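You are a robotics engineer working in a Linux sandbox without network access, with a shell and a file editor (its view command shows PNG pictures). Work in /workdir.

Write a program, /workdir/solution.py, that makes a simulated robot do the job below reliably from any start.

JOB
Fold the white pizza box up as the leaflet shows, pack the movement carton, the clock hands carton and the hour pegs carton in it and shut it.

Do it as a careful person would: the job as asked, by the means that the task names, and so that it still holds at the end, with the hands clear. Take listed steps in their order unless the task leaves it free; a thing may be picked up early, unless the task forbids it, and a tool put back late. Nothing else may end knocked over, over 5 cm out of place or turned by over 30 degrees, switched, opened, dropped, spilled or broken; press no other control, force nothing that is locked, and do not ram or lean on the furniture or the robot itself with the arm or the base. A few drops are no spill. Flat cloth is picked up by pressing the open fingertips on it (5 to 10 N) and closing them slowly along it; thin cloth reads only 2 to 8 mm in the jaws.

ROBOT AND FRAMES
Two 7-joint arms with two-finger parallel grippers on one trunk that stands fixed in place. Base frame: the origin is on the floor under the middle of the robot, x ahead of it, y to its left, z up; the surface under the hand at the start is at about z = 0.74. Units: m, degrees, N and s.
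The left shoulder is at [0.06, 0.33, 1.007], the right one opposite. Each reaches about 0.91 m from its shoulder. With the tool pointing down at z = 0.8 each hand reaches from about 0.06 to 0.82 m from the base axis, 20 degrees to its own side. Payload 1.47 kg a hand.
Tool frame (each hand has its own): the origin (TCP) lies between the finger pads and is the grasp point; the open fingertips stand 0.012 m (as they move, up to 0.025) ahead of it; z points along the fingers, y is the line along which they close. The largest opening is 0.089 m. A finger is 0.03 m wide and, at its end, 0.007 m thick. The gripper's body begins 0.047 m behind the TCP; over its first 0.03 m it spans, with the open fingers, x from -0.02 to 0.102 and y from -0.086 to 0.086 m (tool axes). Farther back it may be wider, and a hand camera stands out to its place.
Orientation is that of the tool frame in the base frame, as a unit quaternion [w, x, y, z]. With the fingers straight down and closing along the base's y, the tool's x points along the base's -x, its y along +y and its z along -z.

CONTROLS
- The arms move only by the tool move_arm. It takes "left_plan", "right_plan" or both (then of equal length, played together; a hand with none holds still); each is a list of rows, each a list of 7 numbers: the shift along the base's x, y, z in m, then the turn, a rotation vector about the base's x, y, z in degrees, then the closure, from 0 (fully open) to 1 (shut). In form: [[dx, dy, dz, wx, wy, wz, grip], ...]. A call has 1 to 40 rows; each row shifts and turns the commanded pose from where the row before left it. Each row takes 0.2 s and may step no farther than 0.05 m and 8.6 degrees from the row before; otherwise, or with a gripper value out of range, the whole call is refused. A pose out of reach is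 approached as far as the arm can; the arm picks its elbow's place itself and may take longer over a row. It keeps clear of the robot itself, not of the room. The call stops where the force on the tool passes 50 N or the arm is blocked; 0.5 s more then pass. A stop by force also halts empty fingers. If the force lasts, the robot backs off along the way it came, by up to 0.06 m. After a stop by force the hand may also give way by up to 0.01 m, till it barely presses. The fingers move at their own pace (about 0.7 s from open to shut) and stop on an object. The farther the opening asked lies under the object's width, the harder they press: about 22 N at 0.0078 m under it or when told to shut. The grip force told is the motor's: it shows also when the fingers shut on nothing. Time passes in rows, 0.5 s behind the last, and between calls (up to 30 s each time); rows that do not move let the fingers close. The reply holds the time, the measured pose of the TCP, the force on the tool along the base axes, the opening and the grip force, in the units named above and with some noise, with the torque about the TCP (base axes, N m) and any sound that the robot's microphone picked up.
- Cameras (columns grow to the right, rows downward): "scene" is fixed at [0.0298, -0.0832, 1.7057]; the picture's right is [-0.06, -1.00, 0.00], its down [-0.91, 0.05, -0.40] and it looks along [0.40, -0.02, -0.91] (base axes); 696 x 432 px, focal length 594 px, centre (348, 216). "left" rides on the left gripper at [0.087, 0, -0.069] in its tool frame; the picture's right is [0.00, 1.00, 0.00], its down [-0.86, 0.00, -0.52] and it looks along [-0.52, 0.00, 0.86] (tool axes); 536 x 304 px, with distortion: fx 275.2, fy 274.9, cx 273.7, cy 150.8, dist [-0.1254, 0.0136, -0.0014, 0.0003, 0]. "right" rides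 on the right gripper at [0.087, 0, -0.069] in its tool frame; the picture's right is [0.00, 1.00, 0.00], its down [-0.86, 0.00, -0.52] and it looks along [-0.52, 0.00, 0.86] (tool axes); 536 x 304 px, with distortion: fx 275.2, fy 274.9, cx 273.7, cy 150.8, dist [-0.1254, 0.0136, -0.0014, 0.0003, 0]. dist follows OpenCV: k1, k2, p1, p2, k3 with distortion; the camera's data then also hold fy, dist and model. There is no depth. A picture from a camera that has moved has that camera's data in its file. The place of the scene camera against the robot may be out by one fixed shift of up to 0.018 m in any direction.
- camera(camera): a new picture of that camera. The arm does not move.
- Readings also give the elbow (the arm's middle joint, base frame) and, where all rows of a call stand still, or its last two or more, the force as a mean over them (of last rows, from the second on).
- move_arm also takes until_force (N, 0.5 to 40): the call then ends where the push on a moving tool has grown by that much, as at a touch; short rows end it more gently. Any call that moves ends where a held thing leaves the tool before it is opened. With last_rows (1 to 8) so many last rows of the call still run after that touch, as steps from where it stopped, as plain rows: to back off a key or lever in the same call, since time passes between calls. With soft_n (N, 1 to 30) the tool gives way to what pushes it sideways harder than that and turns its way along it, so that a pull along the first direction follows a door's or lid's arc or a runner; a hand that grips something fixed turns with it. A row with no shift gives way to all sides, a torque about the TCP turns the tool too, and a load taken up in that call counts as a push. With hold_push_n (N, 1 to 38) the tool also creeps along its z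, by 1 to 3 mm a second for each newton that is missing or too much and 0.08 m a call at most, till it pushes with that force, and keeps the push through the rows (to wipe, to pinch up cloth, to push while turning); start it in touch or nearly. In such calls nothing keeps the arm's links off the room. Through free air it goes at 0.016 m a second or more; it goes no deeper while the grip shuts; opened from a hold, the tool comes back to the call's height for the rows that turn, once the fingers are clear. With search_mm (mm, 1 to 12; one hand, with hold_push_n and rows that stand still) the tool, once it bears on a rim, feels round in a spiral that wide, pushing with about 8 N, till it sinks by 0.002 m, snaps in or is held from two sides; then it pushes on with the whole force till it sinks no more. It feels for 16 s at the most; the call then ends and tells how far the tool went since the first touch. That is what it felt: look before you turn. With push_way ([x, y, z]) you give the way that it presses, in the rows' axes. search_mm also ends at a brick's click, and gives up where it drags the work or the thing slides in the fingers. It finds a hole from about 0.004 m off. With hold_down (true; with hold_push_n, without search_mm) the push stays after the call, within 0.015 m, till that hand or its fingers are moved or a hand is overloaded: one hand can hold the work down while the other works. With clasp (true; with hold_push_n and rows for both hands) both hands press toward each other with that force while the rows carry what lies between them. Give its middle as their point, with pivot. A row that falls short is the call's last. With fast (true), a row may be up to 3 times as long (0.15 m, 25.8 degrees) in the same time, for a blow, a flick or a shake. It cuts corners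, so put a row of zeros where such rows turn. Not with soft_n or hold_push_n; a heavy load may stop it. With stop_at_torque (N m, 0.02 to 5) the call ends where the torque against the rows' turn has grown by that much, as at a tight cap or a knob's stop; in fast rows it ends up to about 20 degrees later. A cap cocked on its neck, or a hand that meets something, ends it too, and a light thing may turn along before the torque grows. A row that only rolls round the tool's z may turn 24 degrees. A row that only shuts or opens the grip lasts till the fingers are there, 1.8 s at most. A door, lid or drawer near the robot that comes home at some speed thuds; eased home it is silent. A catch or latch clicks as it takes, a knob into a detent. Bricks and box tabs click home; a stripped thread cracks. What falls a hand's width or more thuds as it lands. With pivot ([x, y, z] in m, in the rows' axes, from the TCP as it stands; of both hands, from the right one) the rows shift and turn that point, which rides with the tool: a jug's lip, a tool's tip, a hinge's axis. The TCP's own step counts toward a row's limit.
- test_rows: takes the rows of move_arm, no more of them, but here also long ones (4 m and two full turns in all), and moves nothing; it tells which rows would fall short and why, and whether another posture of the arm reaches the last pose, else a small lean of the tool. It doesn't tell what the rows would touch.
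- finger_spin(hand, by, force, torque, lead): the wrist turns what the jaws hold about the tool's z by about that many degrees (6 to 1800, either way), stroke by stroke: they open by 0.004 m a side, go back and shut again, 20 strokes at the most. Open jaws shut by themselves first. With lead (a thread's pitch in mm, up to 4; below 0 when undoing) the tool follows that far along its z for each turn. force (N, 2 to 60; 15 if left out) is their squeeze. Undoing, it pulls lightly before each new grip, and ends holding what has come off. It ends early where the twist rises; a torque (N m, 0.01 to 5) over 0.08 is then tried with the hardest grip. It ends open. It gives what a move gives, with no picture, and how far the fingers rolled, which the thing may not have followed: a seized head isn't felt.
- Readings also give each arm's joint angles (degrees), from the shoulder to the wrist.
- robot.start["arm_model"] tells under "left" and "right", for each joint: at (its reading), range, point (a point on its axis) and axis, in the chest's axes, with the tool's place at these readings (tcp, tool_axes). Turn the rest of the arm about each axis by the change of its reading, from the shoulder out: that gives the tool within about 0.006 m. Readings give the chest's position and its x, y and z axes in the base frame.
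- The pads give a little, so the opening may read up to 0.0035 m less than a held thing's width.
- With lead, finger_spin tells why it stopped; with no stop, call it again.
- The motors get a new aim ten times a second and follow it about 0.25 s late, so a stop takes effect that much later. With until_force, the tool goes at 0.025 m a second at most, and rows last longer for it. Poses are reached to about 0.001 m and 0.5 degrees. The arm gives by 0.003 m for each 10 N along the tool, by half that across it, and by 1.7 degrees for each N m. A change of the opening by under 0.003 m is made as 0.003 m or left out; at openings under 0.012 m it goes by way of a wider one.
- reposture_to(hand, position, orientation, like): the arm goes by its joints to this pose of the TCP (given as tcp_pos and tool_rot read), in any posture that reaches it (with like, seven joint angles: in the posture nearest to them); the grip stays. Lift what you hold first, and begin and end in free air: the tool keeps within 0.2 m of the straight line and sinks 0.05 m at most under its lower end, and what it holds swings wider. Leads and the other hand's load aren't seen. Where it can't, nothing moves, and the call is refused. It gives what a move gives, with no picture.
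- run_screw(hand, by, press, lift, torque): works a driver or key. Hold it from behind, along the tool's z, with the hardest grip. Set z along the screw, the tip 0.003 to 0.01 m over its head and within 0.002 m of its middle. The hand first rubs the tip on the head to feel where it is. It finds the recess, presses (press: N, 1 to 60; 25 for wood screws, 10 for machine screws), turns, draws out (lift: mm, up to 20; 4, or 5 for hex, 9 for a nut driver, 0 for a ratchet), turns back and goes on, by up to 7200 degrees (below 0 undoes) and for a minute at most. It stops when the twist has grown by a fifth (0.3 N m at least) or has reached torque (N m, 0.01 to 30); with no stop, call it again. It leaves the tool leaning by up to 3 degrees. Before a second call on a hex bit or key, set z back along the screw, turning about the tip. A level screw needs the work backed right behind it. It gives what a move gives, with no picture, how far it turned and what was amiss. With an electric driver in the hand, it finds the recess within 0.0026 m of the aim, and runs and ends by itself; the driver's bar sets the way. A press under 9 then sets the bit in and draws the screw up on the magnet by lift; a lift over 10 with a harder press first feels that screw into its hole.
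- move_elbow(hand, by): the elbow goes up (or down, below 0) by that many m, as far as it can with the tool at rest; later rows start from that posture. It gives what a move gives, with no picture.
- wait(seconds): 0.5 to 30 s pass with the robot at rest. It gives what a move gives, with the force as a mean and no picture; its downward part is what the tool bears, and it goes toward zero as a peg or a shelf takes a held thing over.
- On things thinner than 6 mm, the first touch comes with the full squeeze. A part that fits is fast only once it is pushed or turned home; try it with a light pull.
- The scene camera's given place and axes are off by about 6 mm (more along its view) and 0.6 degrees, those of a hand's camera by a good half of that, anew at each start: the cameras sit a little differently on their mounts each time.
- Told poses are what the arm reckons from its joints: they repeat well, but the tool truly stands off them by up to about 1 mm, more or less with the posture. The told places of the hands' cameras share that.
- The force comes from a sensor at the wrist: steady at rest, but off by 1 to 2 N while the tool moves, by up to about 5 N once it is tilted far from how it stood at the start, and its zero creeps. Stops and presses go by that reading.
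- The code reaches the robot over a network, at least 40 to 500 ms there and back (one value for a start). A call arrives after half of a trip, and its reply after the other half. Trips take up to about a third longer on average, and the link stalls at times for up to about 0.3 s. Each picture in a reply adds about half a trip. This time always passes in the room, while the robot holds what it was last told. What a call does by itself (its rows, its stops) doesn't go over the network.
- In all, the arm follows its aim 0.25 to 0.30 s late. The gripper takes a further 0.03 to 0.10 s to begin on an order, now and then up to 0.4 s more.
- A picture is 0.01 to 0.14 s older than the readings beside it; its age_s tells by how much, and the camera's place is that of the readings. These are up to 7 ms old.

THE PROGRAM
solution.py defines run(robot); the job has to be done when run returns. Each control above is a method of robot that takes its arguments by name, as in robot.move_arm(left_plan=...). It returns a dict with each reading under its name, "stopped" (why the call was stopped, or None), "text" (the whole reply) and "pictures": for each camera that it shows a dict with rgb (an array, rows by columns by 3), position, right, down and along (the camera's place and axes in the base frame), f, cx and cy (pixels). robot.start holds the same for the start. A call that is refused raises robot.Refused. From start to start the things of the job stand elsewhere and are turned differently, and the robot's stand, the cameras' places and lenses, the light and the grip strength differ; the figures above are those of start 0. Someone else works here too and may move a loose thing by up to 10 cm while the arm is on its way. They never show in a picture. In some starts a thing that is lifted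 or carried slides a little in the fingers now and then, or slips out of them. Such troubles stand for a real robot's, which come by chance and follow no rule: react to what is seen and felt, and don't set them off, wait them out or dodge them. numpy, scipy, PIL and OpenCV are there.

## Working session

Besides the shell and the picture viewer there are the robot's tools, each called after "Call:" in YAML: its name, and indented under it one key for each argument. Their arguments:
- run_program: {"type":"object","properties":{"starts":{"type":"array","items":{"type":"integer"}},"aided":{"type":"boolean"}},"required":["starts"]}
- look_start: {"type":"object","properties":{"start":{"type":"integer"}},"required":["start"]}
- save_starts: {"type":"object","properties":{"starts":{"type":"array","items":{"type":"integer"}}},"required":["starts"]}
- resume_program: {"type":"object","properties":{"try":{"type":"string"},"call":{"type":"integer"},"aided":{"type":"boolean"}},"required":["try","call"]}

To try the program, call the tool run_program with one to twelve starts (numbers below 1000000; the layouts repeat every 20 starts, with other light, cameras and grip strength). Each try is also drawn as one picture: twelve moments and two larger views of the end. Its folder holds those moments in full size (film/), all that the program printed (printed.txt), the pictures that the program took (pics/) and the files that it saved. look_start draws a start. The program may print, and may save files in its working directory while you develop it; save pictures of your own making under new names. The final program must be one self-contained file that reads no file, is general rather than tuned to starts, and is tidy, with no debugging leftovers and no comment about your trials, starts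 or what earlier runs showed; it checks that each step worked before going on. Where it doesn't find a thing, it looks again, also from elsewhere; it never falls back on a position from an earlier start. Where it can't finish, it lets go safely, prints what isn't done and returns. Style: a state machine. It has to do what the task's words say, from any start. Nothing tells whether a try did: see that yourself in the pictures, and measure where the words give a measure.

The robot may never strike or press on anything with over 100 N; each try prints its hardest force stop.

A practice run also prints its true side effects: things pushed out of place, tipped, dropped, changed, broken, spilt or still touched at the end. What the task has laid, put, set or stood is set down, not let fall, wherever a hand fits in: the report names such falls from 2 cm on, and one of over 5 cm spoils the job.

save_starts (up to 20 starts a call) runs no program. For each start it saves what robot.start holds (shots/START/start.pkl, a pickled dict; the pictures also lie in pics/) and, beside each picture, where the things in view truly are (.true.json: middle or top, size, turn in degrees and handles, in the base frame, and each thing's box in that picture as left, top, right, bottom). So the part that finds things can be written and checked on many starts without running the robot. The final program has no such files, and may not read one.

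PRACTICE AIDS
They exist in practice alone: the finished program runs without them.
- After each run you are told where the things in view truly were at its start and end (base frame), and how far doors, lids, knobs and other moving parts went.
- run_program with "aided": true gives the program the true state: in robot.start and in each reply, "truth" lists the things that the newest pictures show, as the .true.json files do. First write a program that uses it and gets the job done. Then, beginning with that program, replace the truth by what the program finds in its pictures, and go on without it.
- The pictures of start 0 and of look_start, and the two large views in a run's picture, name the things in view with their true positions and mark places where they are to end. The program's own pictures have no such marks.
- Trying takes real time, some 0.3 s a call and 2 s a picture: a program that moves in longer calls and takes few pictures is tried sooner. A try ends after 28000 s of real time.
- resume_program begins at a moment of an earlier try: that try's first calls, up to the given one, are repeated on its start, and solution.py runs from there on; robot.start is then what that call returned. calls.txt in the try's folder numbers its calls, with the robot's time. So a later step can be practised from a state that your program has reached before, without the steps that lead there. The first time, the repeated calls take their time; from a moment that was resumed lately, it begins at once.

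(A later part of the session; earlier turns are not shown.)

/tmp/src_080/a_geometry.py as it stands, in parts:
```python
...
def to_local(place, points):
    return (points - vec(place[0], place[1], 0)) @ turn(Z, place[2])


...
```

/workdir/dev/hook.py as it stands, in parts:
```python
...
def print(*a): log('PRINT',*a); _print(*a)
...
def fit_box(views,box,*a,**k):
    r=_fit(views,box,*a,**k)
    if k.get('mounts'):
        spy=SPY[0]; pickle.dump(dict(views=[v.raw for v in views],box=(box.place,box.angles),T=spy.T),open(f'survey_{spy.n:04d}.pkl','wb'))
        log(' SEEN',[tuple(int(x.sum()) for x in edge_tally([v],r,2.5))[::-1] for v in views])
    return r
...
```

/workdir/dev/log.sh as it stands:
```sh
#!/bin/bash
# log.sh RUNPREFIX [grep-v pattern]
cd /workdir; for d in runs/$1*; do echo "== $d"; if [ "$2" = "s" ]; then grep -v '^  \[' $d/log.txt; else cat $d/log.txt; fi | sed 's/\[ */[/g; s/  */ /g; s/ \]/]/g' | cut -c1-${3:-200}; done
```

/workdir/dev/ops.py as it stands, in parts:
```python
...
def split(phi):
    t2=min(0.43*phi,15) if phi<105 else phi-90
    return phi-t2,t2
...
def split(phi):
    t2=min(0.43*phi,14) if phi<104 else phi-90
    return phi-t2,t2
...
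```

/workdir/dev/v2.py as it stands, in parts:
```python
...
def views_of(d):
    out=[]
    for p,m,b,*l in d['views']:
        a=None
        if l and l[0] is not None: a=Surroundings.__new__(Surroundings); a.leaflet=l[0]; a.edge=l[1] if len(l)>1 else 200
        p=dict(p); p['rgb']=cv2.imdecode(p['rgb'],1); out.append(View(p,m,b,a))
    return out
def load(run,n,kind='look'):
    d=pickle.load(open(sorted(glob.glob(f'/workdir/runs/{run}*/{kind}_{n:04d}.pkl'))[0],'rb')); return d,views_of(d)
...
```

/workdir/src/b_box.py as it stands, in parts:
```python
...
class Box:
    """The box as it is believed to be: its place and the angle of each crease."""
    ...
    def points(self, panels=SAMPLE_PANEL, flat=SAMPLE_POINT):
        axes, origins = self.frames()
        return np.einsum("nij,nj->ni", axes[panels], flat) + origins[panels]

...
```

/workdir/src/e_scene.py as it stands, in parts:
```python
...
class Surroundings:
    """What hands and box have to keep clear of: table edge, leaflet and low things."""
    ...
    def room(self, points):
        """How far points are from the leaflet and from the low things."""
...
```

```bash
cd /workdir; dev/log.sh 089_start55 x 200 | awk '/^STATE 1 /,0' | head -150
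```

```text
STATE 1 raise the near side try 1 call 28 t 55 08:39:45
 PLAN margin 24 box [449.4 -60. -19.3] work left cam-90 lean0@-180 [-69. 0. 23.] hold right cam30 lean35@-60 [40. 0. 7.] 0.1s
 LOOK 32 seen 0.62 moved [0.2 2.6 -0.2] err 1.5 3.9 -0.01 
 [33] 72 come_down_on r[61.4 -35.7 64.9] F[1.4 -1.4 -0.1] w0
 [34] 75 lower_to r[44.8 -7.6 18.1] F[0.9 -1.6 -0.5] w0
 [35] 77 touch_down r[41.8 -3.7 5.8] F[1.3 -1.6 0.5] w0 STOP touch
 [36] 78 press r[41.8 -3.5 4.9] F[1.4 0.4 8.4] w0
 [37] 80 press r[42.1 -3.9 4.5] F[0.6 -1.4 25.3] w0
 [38] 82 press r[42. -3.9 4.5] F[-0.1 -2.4 31.1] w0 mean 29
 LOOK 39 seen 0.63 moved [-0. -0.2 -0.1] err 1.4 3.7 -0.08 
 [40] 85 get_under l[-107.2 3.4 65.5] F[-0.3 0.2 0.1] w89
 [41] 88 lower_to l[-107.5 4.2 7.7] F[-0.1 -0. -0.3] w89
 [42] 90 touch_down l[-108. 4.8 3.] F[-0.4 0.1 0.] w89 STOP touch
 [43] 92 get_under l[-101.3 3.6 2.5] F[-9.1 1.1 5.2] w89 mean 6
 [44] 94 get_under l[-101. 4. 3.6] F[-7.2 -0.4 2.7] w89
 [45] 95 get_under l[-101. -2. 3.3] F[-9.4 1.1 5.7] w89
 [46] 98 get_under l[-95.4 0.7 27.8] F[-9.2 -0.8 -3.4] w89
 [47] 101 lift_flap l[-67.8 -0.9 43.5] F[-4.6 -1.4 -1.5] w49
 [48] 103 lift_flap l[-67.6 -0.8 43.5] F[-4.2 -1.3 -1.4] w48 r[42.7 -3.5 4.5] F[0.9 -1.7 30.4] w0
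 [49] 105 lift_flap l[-80.8 0.1 89.2] F[-0.1 0.3 -0.5] w48
 [50] 106 check l[-150.9 -0.1 125.9] F[-0.2 -0.1 -0.1] w0
 LOOK 51 seen 0.87 lead 0 moved [0.2 -0.9 -0.] err 1.0 3.0 -0.04 ns 41/41 nfe 0/-3 nbe 0/0
 LOOK 53 seen 0.73 lead 2 moved [-0.3 -0.4 0.2] err 0.7 2.6 0.14 ns 40/40 nfe -17/-3 nbe -16/0
 LOOK 55 seen 0.79 lead 15 moved [-0.1 -0.2 -0.] err 0.8 2.4 0.06 ns 40/39 nfe -4/-3 nbe 1/0
 [57] 143 overbend l[-152. -0.7 74.7] F[-0.3 -0.1 -0.3] w0
 [58] 147 lower_to l[-150.7 -0.3 5.2] F[-0.1 -0.1 0.2] w0
 [59] 149 overbend l[-82.5 -0.1 38.6] F[-0.7 -0.5 3.1] w0 STOP stopped in row 8 (right hand): the force on the tool passed its limit at 50 N (the readings are from after the stop); the commanded pose 
PRINT raise the near side: stopped in row 8 (right hand): the force on the tool passed its limit at 50 N (the readings are from after the stop); the commanded pose is now the measured one
 [60] 152 retreat l[-84.9 -0.3 124.4] F[0. -0.3 0.] w0
 [61] 155 lift_off r[80.8 -73.6 125.8] F[0.6 -1.3 -0.4] w0
FAILED raise the near side
STATE 1 raise the near side try 2 call 61 t 155 08:42:56
 PLAN margin 24 box [449.5 -59.1 -19.4] work left cam-90 lean0@-180 [-69. 0. 23.] hold right cam30 lean35@-60 [40. 0. 7.] 0.1s
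 LOOK 64 seen 0.74 lead 17 moved [4.8 -1.6 -0.1] err 1.0 3.8 0.26 ns 64/64 nfe 7/6 nbe 0/0
 [65] 170 come_down_on r[61.5 -36. 64.9] F[0.8 -1.7 0.2] w0
 [66] 173 lower_to r[44. -7.1 18.5] F[0.6 -1.6 0.1] w0
 [67] 175 touch_down r[43.2 -4. 6.6] F[0.6 -1.5 0.2] w0 STOP touch
 [68] 176 press r[43.5 -5.1 4.5] F[3.4 -1.6 7.] w0
 [69] 178 press r[43.6 -5.3 4.2] F[2.8 -3.1 25.4] w0
 [70] 179 press r[43.5 -5.3 4.2] F[2.8 -3.4 28.9] w0 mean 28
 LOOK 71 seen 0.79 moved [0.5 -0.3 -0.2] err 1.6 3.5 -0.01 
 [72] 182 overbend l[-150.9 0. 74.6] F[0. 0. -0.1] w0
 [73] 186 lower_to l[-152.4 -0.4 4.6] F[-0.2 -0.4 0.] w0
 [74] 188 overbend l[-75.2 0.2 33.2] F[-2.2 -0.5 3.3] w0
 [75] 190 overbend l[-73. 0.2 31.3] F[-2.1 -0.2 4.3] w0
 [76] 194 overbend l[-72.9 0.1 31.2] F[-2. -0.3 4.3] w0 r[43. -5. 4.1] F[2.2 -3.8 30.9] w0
 [77] 196 overbend l[-110.1 -0.2 42.3] F[0.1 0.1 -0.2] w0
 [78] 198 overbend l[-110.8 -0.7 87.] F[-0.2 -0.2 -0.1] w0
 [79] 199 check l[-151. -0. 125.6] F[-0.5 -0.2 0.1] w0
 LOOK 80 seen 0.85 lead 1 moved [-0.1 -0.7 -0.] err 1.5 2.9 -0.03 ns 80/80 nfe 0/4 nbe 0/-1
 LOOK 82 seen 0.79 lead 25 moved [-0.1 -0.3 -0.] err 1.3 2.5 -0.03 ns 80/80 nfe 2/4 nbe -1/-1
 [84] 219 overbend l[-150.7 1. 75.1] F[-0.2 -0.3 0.] w0
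 [85] 223 lower_to l[-151.4 -0.6 4.6] F[-0.4 -0.5 -0.3] w0
 [86] 226 overbend l[-75.1 0.4 32.8] F[-1.8 -0.9 2.6] w0
 [87] 227 overbend l[-72. 0.5 29.4] F[-4.9 1.2 7.7] w0
 [88] 229 overbend l[-68.8 0.3 26.2] F[-5.9 3.4 11.1] w0
 [89] 230 overbend l[-69. 0.4 26.4] F[-4. 0.6 6.] w0
 [90] 235 overbend l[-68.8 0.5 26.3] F[-4.5 0.2 6.6] w0 r[42.9 -3.7 4.] F[2.7 -3.6 30.6] w1
 [91] 238 overbend l[-110.9 -2. 42.5] F[0. -0.3 -0.1] w0
 [92] 239 overbend l[-110.6 -1.9 87.6] F[-0.2 -0.2 0.] w0
 [93] 241 check l[-151.3 0.7 124.6] F[-0.1 -0.3 0.] w0
 LOOK 94 seen 0.84 lead 3 moved [0.4 0. 0.] err 1.5 2.5 0.00 ns 116/116 nfe -18/-18 nbe -18/-8
 LOOK 96 seen 0.80 lead 29 moved [-1.4 0.1 0.] err 0.0 2.7 0.02 ns 118/115 nfe -19/-19 nbe -10/-8
 [98] 257 lift_off r[80.4 -77.1 125.1] F[1.1 -2.1 0.3] w0
 DONE 98
STATE 2 raise the far side try 1 call 98 t 257 08:46:33
 PLAN margin 17 box [453.5 -61.9 -19.6] work left cam90 lean0@-180 [69. 0. 23.] hold right cam-0 lean35@-90 [-20. -35. 7.] 0.1s
 LOOK 102 seen 0.81 moved [1.7 -0.8 -0.2] err 2.0 1.9 -0.14 
 [103] 271 come_down_on r[-20.6 -75.9 64.1] F[0.9 -1.5 -0.7] w0
 [104] 275 lower_to r[-19.4 -43.2 17.4] F[0.9 -1.8 -0.9] w0
 [105] 277 touch_down r[-19.5 -39.2 7.] F[0.7 -1.4 0.2] w0 STOP touch
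 [106] 278 press r[-19.4 -40.4 5.2] F[0. -2.1 6.7] w0
 [107] 280 press r[-19.3 -40.5 4.3] F[-1.6 -4.2 27.8] w0
 [108] 281 press r[-19.3 -40.5 4.2] F[-1.8 -5. 33.4] w0 mean 31
 LOOK 109 seen 1.00 moved [-0.1 -0.2 0.3] err 1.7 1.6 0.20 
 [110] 284 get_under l[107.5 -3.3 64.7] F[0.1 -0.3 -0.1] w89
 [111] 287 lower_to l[108. -3.8 7.7] F[-0. -0.2 0.1] w89
 [112] 289 touch_down l[107.9 -3.8 3.2] F[0. -0.1 0.4] w89 STOP touch
 [113] 291 get_under l[101.4 -4.4 2.3] F[5.1 -0.1 3.8] w89 mean 6
 [114] 293 get_under l[101.2 -4.4 3.6] F[8. -0.4 2.] w89
 [115] 294 get_under l[100.2 1.4 3.5] F[11.2 -2.8 0.6] w89
 [116] 298 get_under l[95. 0.1 27.8] F[8.2 -1.1 -1.9] w89
 [117] 301 lift_flap l[67. -0.5 43.2] F[4.3 0.2 0.1] w49
 [118] 303 lift_flap l[67. -0.4 43.2] F[4.1 0.2 0.1] w49 r[-19.6 -40. 4.2] F[-2.1 -4.6 33.4] w1
 [119] 304 lift_flap l[79.7 -0.7 86.4] F[0. -0.4 -0.4] w48
 [120] 306 check l[151.6 -0.1 124.7] F[-0.1 -0. 0.5] w0
 LOOK 121 seen 0.97 lead 7 moved [-0.3 0.1 -0.] err 1.7 1.3 0.02 fs 54/54 ffe 0/0 fbe 0/1
 [122] 309 overbend l[151.7 0.2 75.7] F[-0.2 -0.5 0.5] w0
 [123] 313 lower_to l[150.5 -0.1 4.1] F[0.4 -0.4 0.2] w0
 [124] 316 overbend l[77.4 -0.2 36.1] F[2.8 0.1 3.1] w0
 [125] 317 overbend l[73.8 -0.5 30.4] F[1.4 0.2 4.5] w0
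 [126] 319 overbend l[72.7 -0.9 28.6] F[2.3 0.4 8.] w0
 [127] 320 overbend l[70.3 -0.8 25.9] F[3.2 0.3 10.5] w0
 [128] 322 overbend l[69.3 -1. 24.4] F[4. -0.1 12.2] w0
 [129] 323 overbend l[68.3 -0.9 23.1] F[2.3 0.2 14.7] w0
 [130] 324 overbend l[68.9 -1. 23.6] F[3.5 -0.2 8.3] w0
 [131] 329 overbend l[68.9 -1. 23.6] F[3.3 0.1 8.] w0 r[-19.3 -39.9 4.2] F[-1.9 -4.3 32.8] w1
 [132] 331 overbend l[109.5 1. 42.2] F[0.5 -0.1 1.9] w0
 [133] 332 overbend l[108.7 0.9 86.2] F[0.2 -0.2 -0.2] w0
 [134] 334 check l[151.5 0.1 125.9] F[0.2 -0.3 -0.1] w0
 LOOK 135 seen 0.92 lead 24 moved [-0.8 0.2 0.1] err 1.0 1.5 0.08 fs 86/86 ffe -35/-12 fbe -35/-12
 [136] 338 lift_off r[-22. -125.5 125.6] F[0.6 -1.7 -0.9] w0
 DONE 136
STATE 3 turn in the near front ear try 1 call 136 t 338 08:49:02
 PLAN margin 20 box [454. -62.6 -19.5] work left cam0 lean0@-180 [-65. 63. 23.] hold right cam-90 lean12@-0 [0. -50. 4.] 0.0s
 LOOK 140 seen 0.83 moved [-1.6 -3.4 -0.] err -0.6 -1.9 0.05 
 [141] 351 come_down_on r[12.2 -49.6 65.6] F[0.2 -0.2 -0.1] w0
 [142] 354 lower_to r[2.8 -50.4 17.5] F[0.3 -0.6 0.2] w0
 [143] 356 touch_down r[0.9 -49.7 4.7] F[-0.4 -0.8 1.8] w0 STOP touch
 [144] 357 press r[1.8 -49.7 4.3] F[0.2 0.4 4.3] w0
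 [145] 358 press r[2. -49.6 3.5] F[2.4 1. 12.1] w0
 [146] 360 press r[2. -49.5 3.3] F[1.1 0.2 18.2] w0 mean 17
 LOOK 147 seen 0.86 moved [-0.1 -0.2 0.] err -0.8 -1.9 0.12 
 [148] 362 turn_ear_in l[-146.3 99.8 62.4] F[0.1 0.4 0.] w0
 [149] 365 lower_to l[-133. 99.6 8.8] F[0.2 0.2 0.] w0
 [150] 368 turn_ear_in l[-108.6 124.8 9.5] F[-0.1 0.5 0.2] w0 STOP touch
PRINT turn in the near front ear: the ear is caught
 [151] 371 retreat l[-109.3 124.9 124.9] F[0.1 0.3 -0.3] w0
 [152] 373 lift_off r[24.1 -51.7 125.7] F[-0.1 -0.7 -0.4] w0
FAILED turn in the near front ear
STATE 3 turn in the near front ear try 2 call 152 t 373 08:49:56
 PLAN margin 20 box [452.3 -66.2 -19.5] work left cam0 lean0@-180 [-65. 63. 23.] hold right cam-90 lean12@-0 [0. -50. 4.] 0.0s
 LOOK 155 seen 0.88 lead 71 moved [7. 2. -3.2] err 0.8 0.8 0.17 fw 0/-4 ns 102/102 nfe -16/-15
 [156] 383 come_down_on r[13.3 -50. 64.9] F[0.3 -0.9 0.3] w0
 [157] 385 lower_to r[2.8 -50.1 17.5] F[0. -0.5 0.3] w0
 [158] 388 touch_down r[1.7 -49.4 4.9] F[-0.7 -1.2 1.6] w0 STOP touch
 [159] 389 press r[1.9 -49.4 4.5] F[0.8 -0.8 4.6] w0
 [160] 390 press r[3. -49.6 4.] F[2.4 1.1 11.3] w0
 [161] 392 press r[2.7 -49.7 4.] F[2.3 0.7 15.1] w0 mean 16
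 LOOK 162 seen 0.86 moved [0. -0. 0.1] err 0.8 0.9 0.16 fw 0/-4
 [164] 396 turn_ear_in l[-145.1 101.5 62.7] F[0.4 -0. 0.1] w0
 [165] 399 lower_to l[-133.8 102.4 8.3] F[0.4 0.1 0.1] w0
 [166] 402 turn_ear_in l[-116.6 121.6 9.9] F[0.2 -0. 0.] w0 STOP touch
PRINT turn in the near front ear: the ear is caught
 [167] 404 retreat l[-117.7 122.2 125.] F[0.4 0.1 -0.4] w0
 [168] 406 lift_off r[24.8 -52.8 125.4] F[0.2 -1. -0.1] w0
FAILED turn in the near front ear
STATE 3 turn in the near front ear try 3 call 168 t 406 08:50:51
 PLAN margin 24 box [459.3 -64.2 -22.7] work left cam0 lean0@-180 [-65. 63. 23.] hold right cam-60 lean12@-150 [40. -50. 4.] 0.0s
 LOOK 172 seen 0.83 lead -2 moved [0.3 -0.5 -0.3] err 0.1 0.3 0.35 fw 0/-5 ns 101/101 nfe -13/-13
 [173] 416 come_down_on r[29.1 -56.3 65.] F[-0.2 0.1 -0.2] w0
 [174] 419 lower_to r[37.7 -51.1 17.9] F[-0.4 -0.5 -0.6] w0
 [175] 421 touch_down r[39.8 -50.7 5.3] F[-0.5 -0.9 -0.1] w0 STOP touch
 [176] 423 press r[38.5 -51.1 4.2] F[-1.5 -1.6 6.2] w0
 [177] 425 press r[38.8 -50.9 4.] F[-1.5 -1.7 16.] w0
 [178] 427 press r[39. -50.7 3.9] F[-0.4 -1.5 18.] w0 mean 18
 LOOK 179 seen 0.84 lead -1 moved [-0.3 0. -0.1] err -0.3 0.3 0.27 fw 0/-5 ns 102/102 nfe 91/-14
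 LOOK 181 seen 0.79 lead 0 moved [0. 0.4 -0.] err -0.8 0.8 0.21 fw 0/-4 ns 103/103 nfe -13/-14
 LOOK 183 seen 0.73 lead 18 moved [1.1 1.6 -0.1] err 0.0 2.4 0.03 ns 102/104 nfe -14/-15
 [185] 463 turn_ear_in l[-144.8 103. 61.9] F[0.6 0.3 0.1] w0
```

View /workdir/runs/089_start55/film.png

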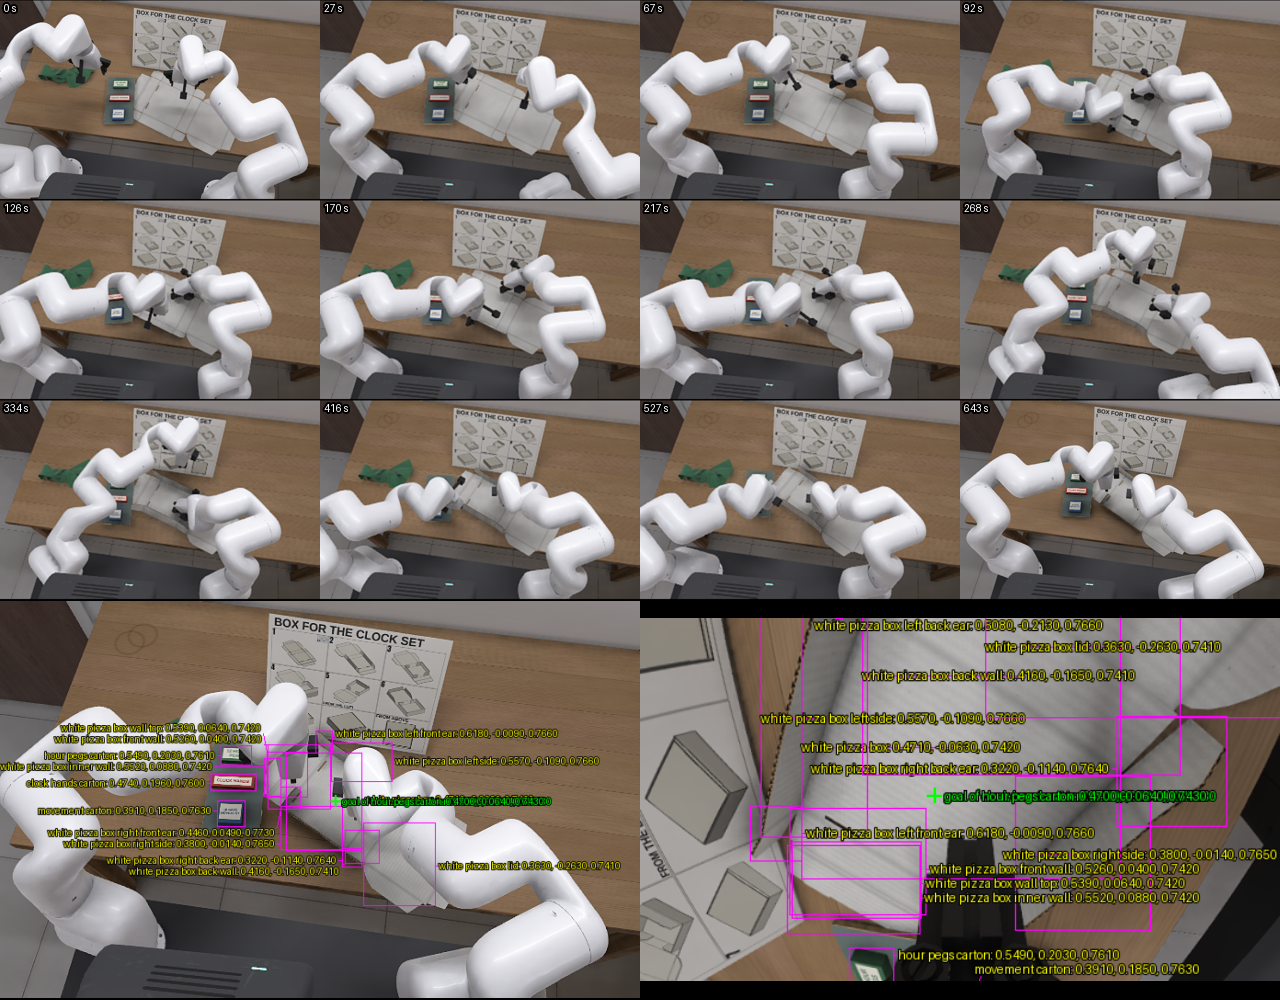

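```bash
cd /workdir; export OMP_NUM_THREADS=1; ls runs/089_start55/film | head -20; dev/log.sh 089_start55 x 260 | awk '/^STATE 0 /,/^STATE 1 /'; python3 dev/v2.py 089_start55:32:true 089_start55:51:true 089_start55:55:true 089_start55:96:true
```

```text
00_0s.png
01_27s.png
02_67s.png
03_92s.png
04_126s.png
05_170s.png
06_217s.png
07_268s.png
08_334s.png
09_416s.png
10_527s.png
11_643s.png
STATE 0 find the things try 1 call 0 t 0 08:38:38
 [2] 3 raise_elbow left elbow off 68 left hand out of reach, approached as far as the arm can=row 1
 [7] 10 raise_elbow left elbow off 65 left hand out of reach, approached as far as the arm can=row 1
 [12] 16 raise_elbow left elbow off 64 left hand out of reach, approached as far as the arm can=row 1
 [18] 37 raise_elbow right elbow off 65 right hand out of reach, approached as far as the arm can=row 1
 SEEN [(110, 143), (159, 197), (75, 108), (123, 151), (59, 72), (93, 94), (105, 129), (94, 97), (56, 77), (77, 84), (44, 75), (74, 76)]
 CARTON 28 movem [354. 163. 98.] floor 12 h 22 misfit 0.6 true [355. 162. 23.] -82.0 0
 CARTON 28 clock [440. 173. 98.] floor 10 h 16 misfit 0.4 true [439. 173. 20.] -82.0 0
 CARTON 28 hour [513. 183. 99.] floor 13 h 18 misfit 0.5 true [513. 184. 21.] -82.0 0
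 SURVEY [449.4 -60. -19.3] err 1.1 1.3 0.17 edge 246.0 leaflet [636. -60. -1.5] [-0.7 -2.3 2.8 0.3 0.2 -0. 0.2 -0.8] [-1.7 0.4 12. 0.6 -0.2 -0.2 -0.2 0.8]
 DONE 28
STATE 1 raise the near side try 1 call 28 t 55 08:39:45
```

View /workdir/v/a.png

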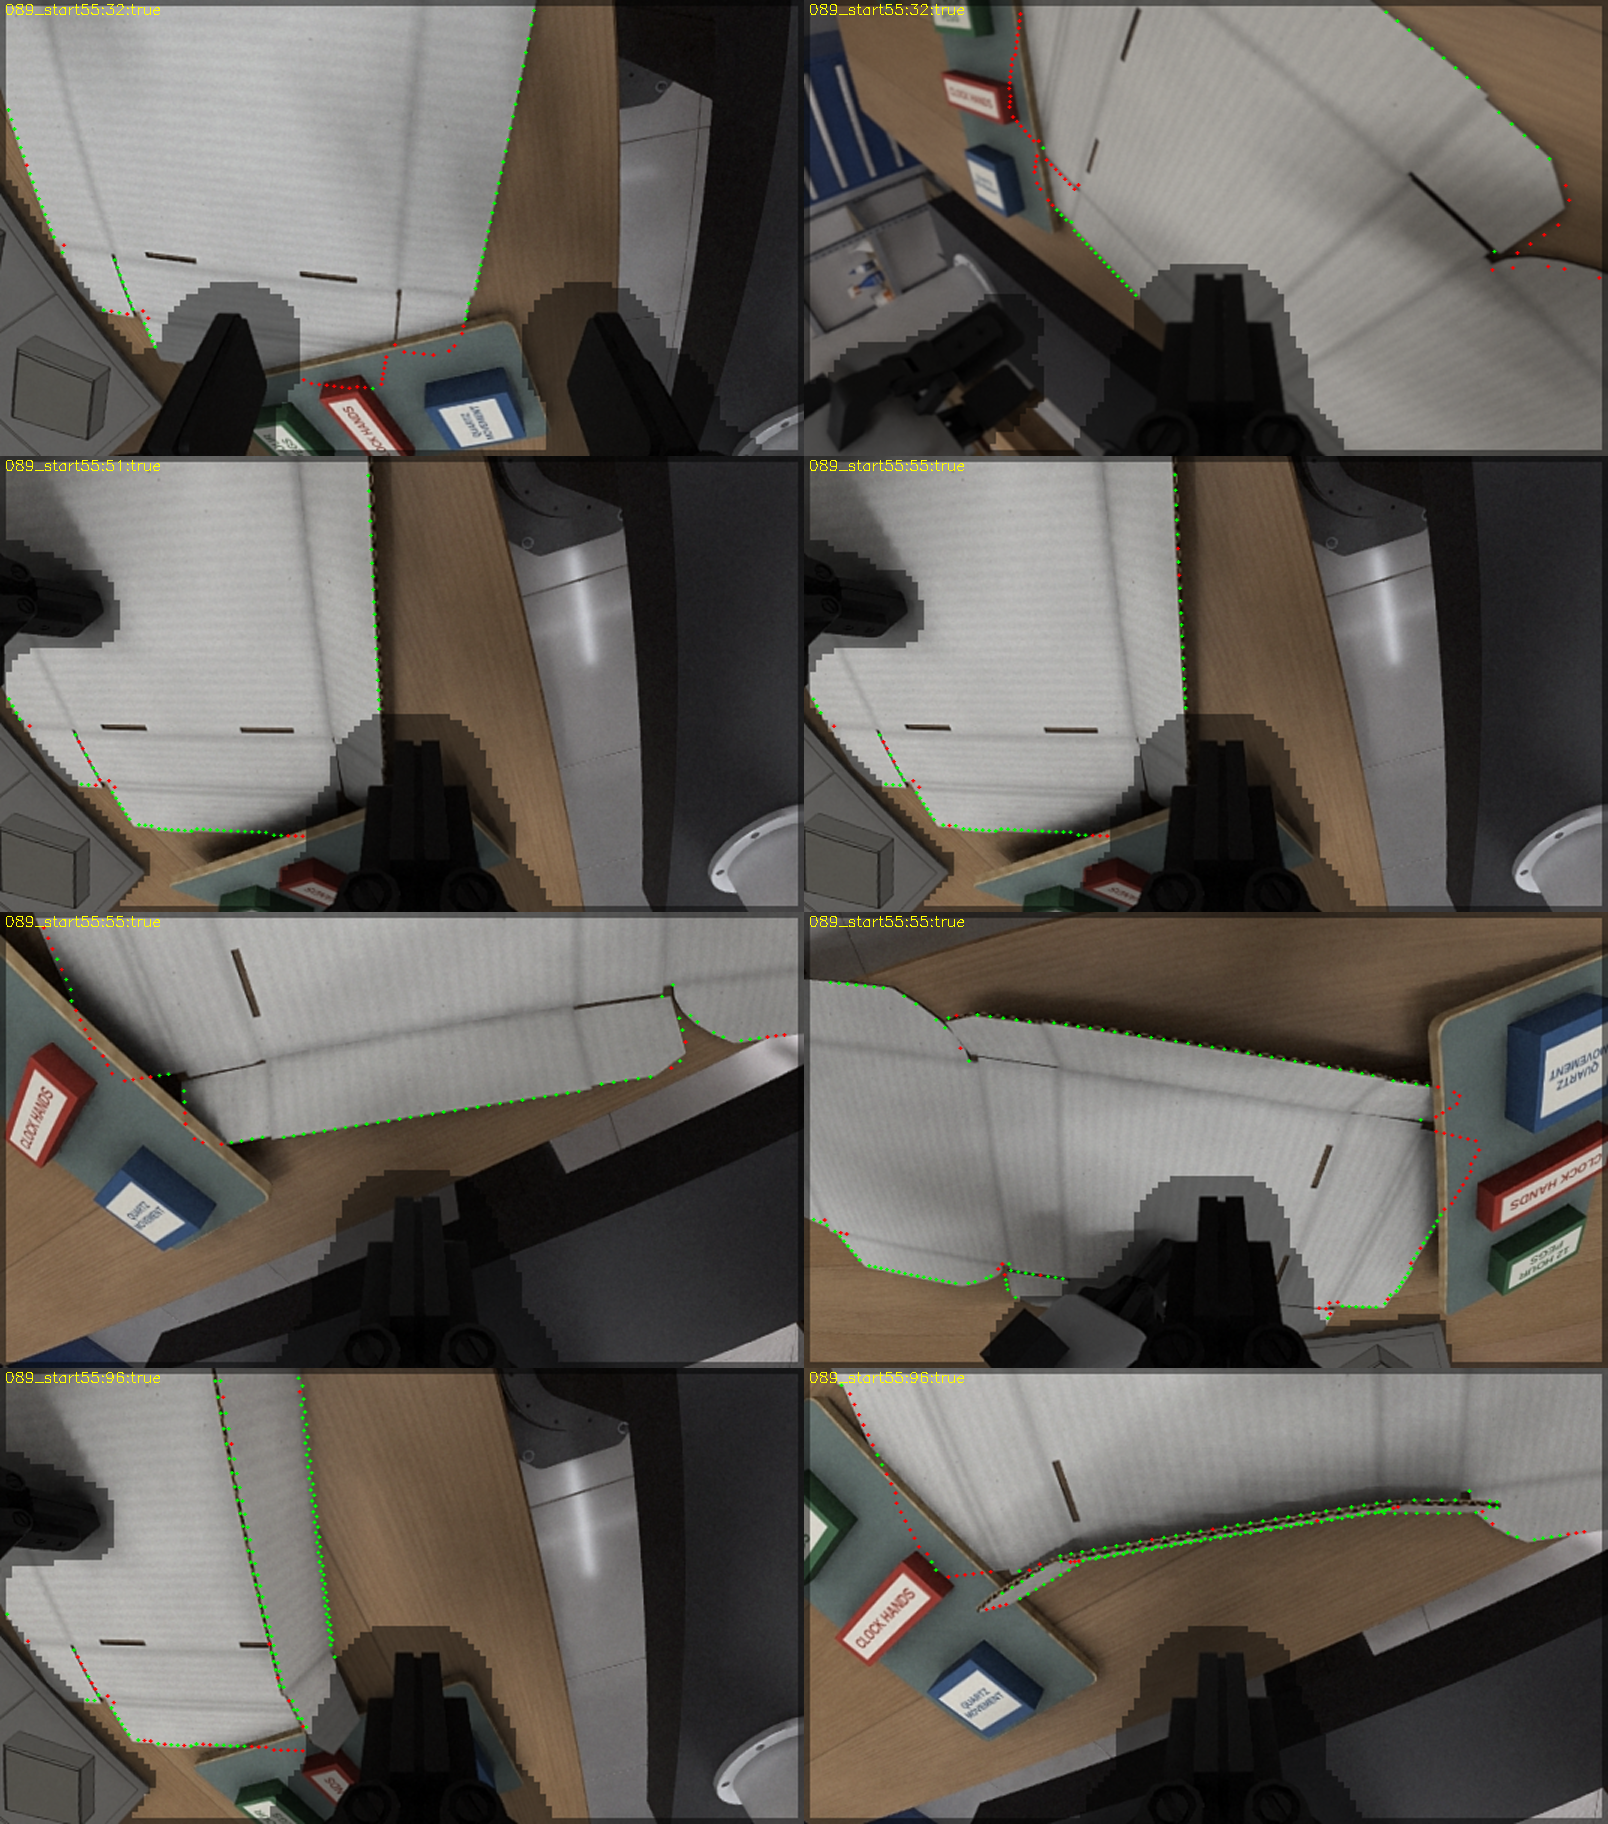

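```bash
cd /workdir; export OMP_NUM_THREADS=1 OPENBLAS_NUM_THREADS=1; cat dev/evalsurvey.py; cat > /tmp/gap.py <<'E'
import sys,json; sys.path.insert(0,'/workdir/dev')
from v2 import *
from collections import defaultdict
surv=defaultdict(list)
for f in sorted(glob.glob('/workdir/runs/0[6-9]*/survey_*.pkl')): surv[int(f.split('start')[1].split('/')[0])%20].append(f)
for L in range(20):
    T={}
    for s in (L,L+20,L+100,L+120):
        for f in glob.glob(f'/workdir/shots/{s}/pics/*.true.json'):
            j=json.load(open(f))
            for t in (j if isinstance(j,list) else j.get('things',j.get('truth'))): T.setdefault(t['name'],t)
    b,o=T['white pizza box'],T['order goods board']
    box=Box((*np.array(b['centre'][:2])*1000,b['yaw']+180)); p=to_local((*np.array(o['centre'][:2])*1000,o['yaw']),box.points())
    d=abs(p[:,:2])-np.array(o['size'][:2])*500; gap=(np.linalg.norm(d.clip(0),axis=1)+np.minimum(d.max(1),0)).min()
    out=[]
    for f in surv[L][-3:]:
        dd=pickle.load(open(f,'rb')); vs=views_of(dd); bb=fit_box(vs,Box(*dd['box']),{},(7,4,2.5)); a=Surroundings(vs[:6],bb); l,lo=a.room(bb.points()); out.append(f'{lo.min():.0f}/{l.min():.0f}')
    print(L,o['size'],f'true gap {gap:.0f}',out)
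E
python3 /tmp/gap.py
```

```text
import sys,json; sys.path.insert(0,'/workdir/dev')
import v2
from v2 import *
def high_of(run):
    d=glob.glob(f'/workdir/runs/{run}*')[0]; fs=sorted(glob.glob(d+'/survey_*.pkl'))
    if fs:
        s=pickle.load(open(fs[0],'rb')); s['views']=s['views'][:6]; return views_of(s)
    s=pickle.load(open(sorted(glob.glob('/workdir/runs/080_start46/survey_*.pkl'))[0],'rb')); out=[]
    ps=[f for f in sorted(glob.glob(d+'/pics/*.png')) if '000_' not in f][:6]
    for f,(p,m,b,*_) in zip(ps,s['views']):
        j=json.load(open(f[:-3]+'json')); j['rgb']=cv2.imread(f)[...,::-1]; out.append(View(j,np.zeros(8),b))
    return out
if __name__=='__main__':
  ims=[]
  for run in sys.argv[1:]:
    vs=high_of(run); cov=table_map(vs); box=find_box(vs); im=np.dstack([(cov+1)*100]*3).astype(np.uint8)
    sc=[]; bp=v2.best_place
    def spy(*a,**k):
        r=bp(*a,**k); sc.append(r[0]); return r
    v2.best_place=spy; find_box(vs)
    try:
        a=Surroundings(vs,box); im[(a.free<0)&(im[...,0]>150)]=(80,80,255); im[(a.free<0)&(im[...,0]<150)&(im[...,2]<150)]=(0,0,150)
        cv2.polylines(im,[cells(to_world(a.leaflet,rectangle(0,195,210))).astype(np.int32)],1,(0,255,0))
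    except Exception as e: print(e)
    v2.best_place=bp
    print(run,np.round(sc,2).tolist(),[int(v.wood[0]) for v in vs],[round(float(v.wood[2]/v.wood[0]),2) for v in vs])
    im=np.ascontiguousarray(im[::-1,::-1]); cv2.putText(im,run,(4,14),0,0.5,(0,255,255),1); ims.append(im)
  sheet(ims,4)
0 [0.14, 0.25, 0.012] true gap 18 ['9/9', '6/6', '10/9']
1 [0.14, 0.25, 0.012] true gap 25 ['24/24', '23/22']
2 [0.14, 0.25, 0.012] true gap 15 ['18/44', '18/43', '14/47']
3 [0.14, 0.25, 0.012] true gap 70 ['14/15', '14/15']
4 [0.14, 0.25, 0.012] true gap 20 ['18/21', '18/21', '18/21']
5 [0.14, 0.25, 0.012] true gap 29 ['6/3', '6/3', '6/3']
6 [0.14, 0.25, 0.012] true gap 32 ['40/74', '38/75', '42/75']
7 [0.14, 0.25, 0.012] true gap 31 ['39/58', '39/58', '36/61']
8 [0.14, 0.25, 0.012] true gap 87 ['30/26', '30/27']
9 [0.14, 0.25, 0.012] true gap 29 ['14/14', '14/14', '11/15']
10 [0.14, 0.25, 0.012] true gap -20 ['6/22']
11 [0.14, 0.25, 0.012] true gap 131 ['71/66', '71/66', '72/66']
12 [0.14, 0.25, 0.012] true gap 39 ['46/57']
13 [0.14, 0.25, 0.012] true gap 38 ['20/16']
14 [0.14, 0.25, 0.012] true gap 95 ['10/6', '10/5', '10/5']
15 [0.14, 0.25, 0.012] true gap -47 ['9/11']
16 [0.14, 0.25, 0.012] true gap 39 ['42/53']
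17 [0.14, 0.25, 0.012] true gap 16 ['6/6']
18 [0.14, 0.25, 0.012] true gap 62 ['42/40']
19 [0.14, 0.25, 0.012] true gap 49 ['10/4']
```

```bash
cd /workdir; dev/log.sh 089_start59 x 200 | awk '/^STATE 3 /,0' | grep -v 'raise_elbow' | head -60
```

```text
STATE 3 turn in the near front ear try 1 call 115 t 253 08:44:45
 PLAN margin 19 box [492.2 -321.9 7.5] work left cam0 lean0@-180 [-65. 63. 23.] hold right cam30 lean12@-60 [40. -50. 4.] 0.0s
 LOOK 119 seen 0.78 moved [0.1 0.8 0.4] err 0.3 1.1 0.16 
 [120] 267 come_down_on r[46.4 -61.7 65.5] F[-0.1 0. 0.1] w0
 [121] 270 lower_to r[41.5 -51.7 18.2] F[-0.1 -0.1 0.] w0
 [122] 272 touch_down r[40.6 -50.2 3.] F[-0.3 -0.2 1.3] w0 STOP touch
 [123] 273 press r[40.4 -50.2 2.6] F[0.6 -0.3 4.6] w0
 [124] 274 press r[40.6 -50.3 2.1] F[1.1 -1.2 14.] w0
 [125] 275 press r[40.6 -50.2 2.1] F[0.9 -0.9 17.8] w0 mean 17
 LOOK 126 seen 0.93 moved [-0.4 0.7 -0.1] err -0.2 1.7 0.10 
 [127] 277 turn_ear_in l[-144.6 103.1 61.5] F[-0.2 -0.3 0.3] w0
 [128] 280 lower_to l[-133.5 103.5 9.7] F[-0.1 0.2 -0.2] w0
 [129] 287 turn_ear_in l[-64.6 63.2 23.4] F[0.8 1.2 0.] w0
 [130] 290 turn_ear_in l[-64.2 63.4 23.3] F[0.9 0.9 -0.1] w0 r[40.9 -50.9 2.1] F[0.8 -0.7 18.] w0
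 [131] 292 turn_ear_in l[-66.8 112.4 74.8] F[0.5 -0.3 -0.4] w0
 [132] 294 fold_ear l[-83.5 125.4 125.6] F[-0. 0.4 0.5] w0
 LOOK 133 seen 0.88 lead 12 moved [-0.1 0.4 -0.] err -0.1 2.1 0.05 ns 80/80 nfe 87/85
 [134] 297 lift_off r[51.9 -73.3 124.5] F[-0.2 -0.2 -0.1] w0
 DONE 134
STATE 4 turn in the far front ear try 1 call 134 t 297 08:45:48
 PLAN margin 24 box [491.8 -320. 7.8] -> [419. -300. 24.] work left cam0 lean0@-180 [65. 63. 23.] hold right cam-150 lean12@120 [-40. -50. 4.] 3.8s
 LOOK 138 seen 0.95 moved [-0.8 -0.3 -0.] err -0.5 1.7 0.11 
 [139] 313 slide_box r[-98.7 -46. 64.6] F[-0.3 -0.2 -0.5] w36
 [140] 315 lower_to r[-99.3 -44.9 29.9] F[-0.2 -0.3 0.1] w36
 [141] 317 slide_box r[-98.7 -45. 30.2] F[-0.2 -0.2 0.1] w3
 [142] 319 slide_box r[-151. -41.1 30.3] F[-0.3 -0.2 -0.1] w3
 [143] 321 slide_box r[-98.9 -45.1 30.5] F[-0.2 -0.1 0.] w36
 [144] 323 lift_off r[-99.1 -44.6 124.5] F[-0.1 -0.1 -0.2] w36
 LOOK 145 seen 0.92 moved [-0.2 0. 0.1] err 0.4 2.3 -0.12 
 PLAN margin 24 box [418.8 -300. 24.1] work left cam0 lean0@-180 [65. 63. 23.] hold right cam-150 lean12@120 [-40. -50. 4.] 0.0s
 LOOK 150 seen 0.71 moved [-0.2 -0.1 0.2] err 0.2 2.4 0.13 
 [151] 342 come_down_on r[-46.6 -38.5 64.5] F[-0.2 -0.4 0.] w0
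 [152] 345 lower_to r[-41.2 -48.4 18.8] F[-0.4 -0.2 -0.1] w0
 [153] 347 touch_down r[-39.6 -48.5 3.6] F[-0.2 -0.5 0.9] w0 STOP touch
 [154] 348 press r[-39.6 -48.8 2.8] F[-1.6 -0.2 10.2] w0
 [155] 349 press r[-39.5 -48.8 2.5] F[-3.8 1.5 21.2] w0
 [156] 350 press r[-39.5 -48.8 2.6] F[-2.2 0.9 17.1] w0 mean 18
 LOOK 157 FAILED
PRINT turn in the far front ear: the box is not where it was
 [158] 354 lift_off r[-54.3 -26.5 128.4] F[-1. 0. -0.1] w0
FAILED turn in the far front ear
STATE 4 turn in the far front ear try 2 call 158 t 354 08:47:03
 LOOK 171 seen 0.95 moved [0. -0.7 -0.] err -0.4 1.7 -0.09 nbe -10/-14
 LOOK 171 seen 0.95 moved [0. -0.7 -0.] err -0.4 1.7 -0.09 nbe -10/-14
 PLAN margin 24 box [418.6 -300.7 24.2] work left cam0 lean0@-180 [65. 63. 23.] hold right cam-150 lean12@120 [-40. -50. 4.] 0.0s
 LOOK 176 seen 0.71 moved [0.6 0.6 0.1] err 0.2 2.3 -0.00 
 [177] 407 come_down_on r[-46.1 -38.7 64.9] F[-0.3 0. -0.1] w0
 [178] 409 lower_to r[-40.9 -47.2 18.5] F[-0.4 0.1 -0.2] w0
 [179] 411 touch_down r[-40.4 -49.4 3.5] F[-0.3 0.1 0.2] w0 STOP touch
 [180] 412 press r[-40.4 -49.3 2.8] F[-1.1 -0. 8.1] w0
 [181] 413 press r[-40.4 -49.3 2.4] F[-4.9 1.6 22.1] w0
 [182] 415 press r[-40.4 -49.4 2.5] F[-3.4 0.5 17.7] w0 mean 19
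 LOOK 183 FAILED
PRINT turn in the far front ear: the box is not where it was
 [184] 418 lift_off r[-54.2 -27.3 127.7] F[-0.4 -0.2 -0.2] w0
FAILED turn in the far front ear
STATE 4 turn in the far front ear try 3 call 184 t 418 08:48:20
 LOOK 199 seen 0.88 moved [1.1 -0.8 -0.] err -0.4 1.8 0.09 
 LOOK 199 seen 0.88 moved [1.1 -0.8 -0.] err -0.4 1.8 0.09 
 PLAN margin 24 box [420.2 -300.9 24.3] work left cam0 lean0@-180 [65. 63. 23.] hold right cam-150 lean12@120 [-40. -50. 4.] 0.0s
```

```bash
cd /workdir; ls; wc -l src/*; cat dev/build.py; cat dev/ed.py; cat dev/log.sh
```

```text
dev
pics
runs
shots
solution.py
src
start0
v
  119 src/a_geometry.py
  126 src/b_box.py
   54 src/c_arm.py
  252 src/d_vision.py
  171 src/e_scene.py
  190 src/f_hand.py
  170 src/g_plan.py
  335 src/h_folds.py
  577 src/i_job.py
 1994 total
#!/usr/bin/env python3
# build.py final | build.py [truth=1] [last=N] [tries=N] [resume=RUN:INDEX] [extra=file]
import sys,glob,pickle,base64,zlib
src=''.join(open(f).read().rstrip()+'\n\n\n' for f in sorted(glob.glob('/workdir/src/*.py'))).rstrip()+'\n'
if sys.argv[1:]!=['final']:
    opt={k:v for k,v in (a.split('=') for a in sys.argv[1:])}
    extra=opt.pop('extra',None)
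    if 'resume' in opt:
        run,i=opt.pop('resume').split(':'); d=sorted(glob.glob(f'/workdir/runs/{run}*'))[0]
        s=pickle.load(open(f'{d}/state_{int(i):02d}.pkl','rb')); s.pop('start')
        print('resume',d.split('/')[-1],'call',s['call'],'time',s['time'],[l for l in open(d+'/calls.txt') if l.split()[0]==str(s['call'])])
        opt=dict(call=s['call'])|{k:int(v) for k,v in opt.items()}|dict(state=base64.b64encode(zlib.compress(pickle.dumps(s))).decode())
    else: opt={k:int(v) for k,v in opt.items()}
    src+=f'\nOPT={opt!r}\n'+open('/workdir/dev/hook.py').read()+(open(extra).read() if extra else '')
compile(src,'solution.py','exec'); open('/workdir/solution.py','w').write(src)
import glob
def sub(f,a,b):
    f=glob.glob(f'/workdir/src/{f}*.py')[0] if len(f)==1 else f
    s=open(f).read(); assert s.count(a)>=1,(f,a); open(f,'w').write(s.replace(a,b,1))
def between(f,a,b,new):
    """replace from marker a up to (not including) marker b"""
    f=glob.glob(f'/workdir/src/{f}*.py')[0] if len(f)==1 else f
    s=open(f).read(); i=s.index(a); j=s.index(b,i+1) if b else len(s); open(f,'w').write(s[:i]+new+s[j:])
#!/bin/bash
# log.sh RUNPREFIX [grep-v pattern]
cd /workdir; for d in runs/$1*; do echo "== $d"; if [ "$2" = "s" ]; then grep -v '^  \[' $d/log.txt; else cat $d/log.txt; fi | sed 's/\[ */[/g; s/  */ /g; s/ \]/]/g' | cut -c1-${3:-200}; done
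```

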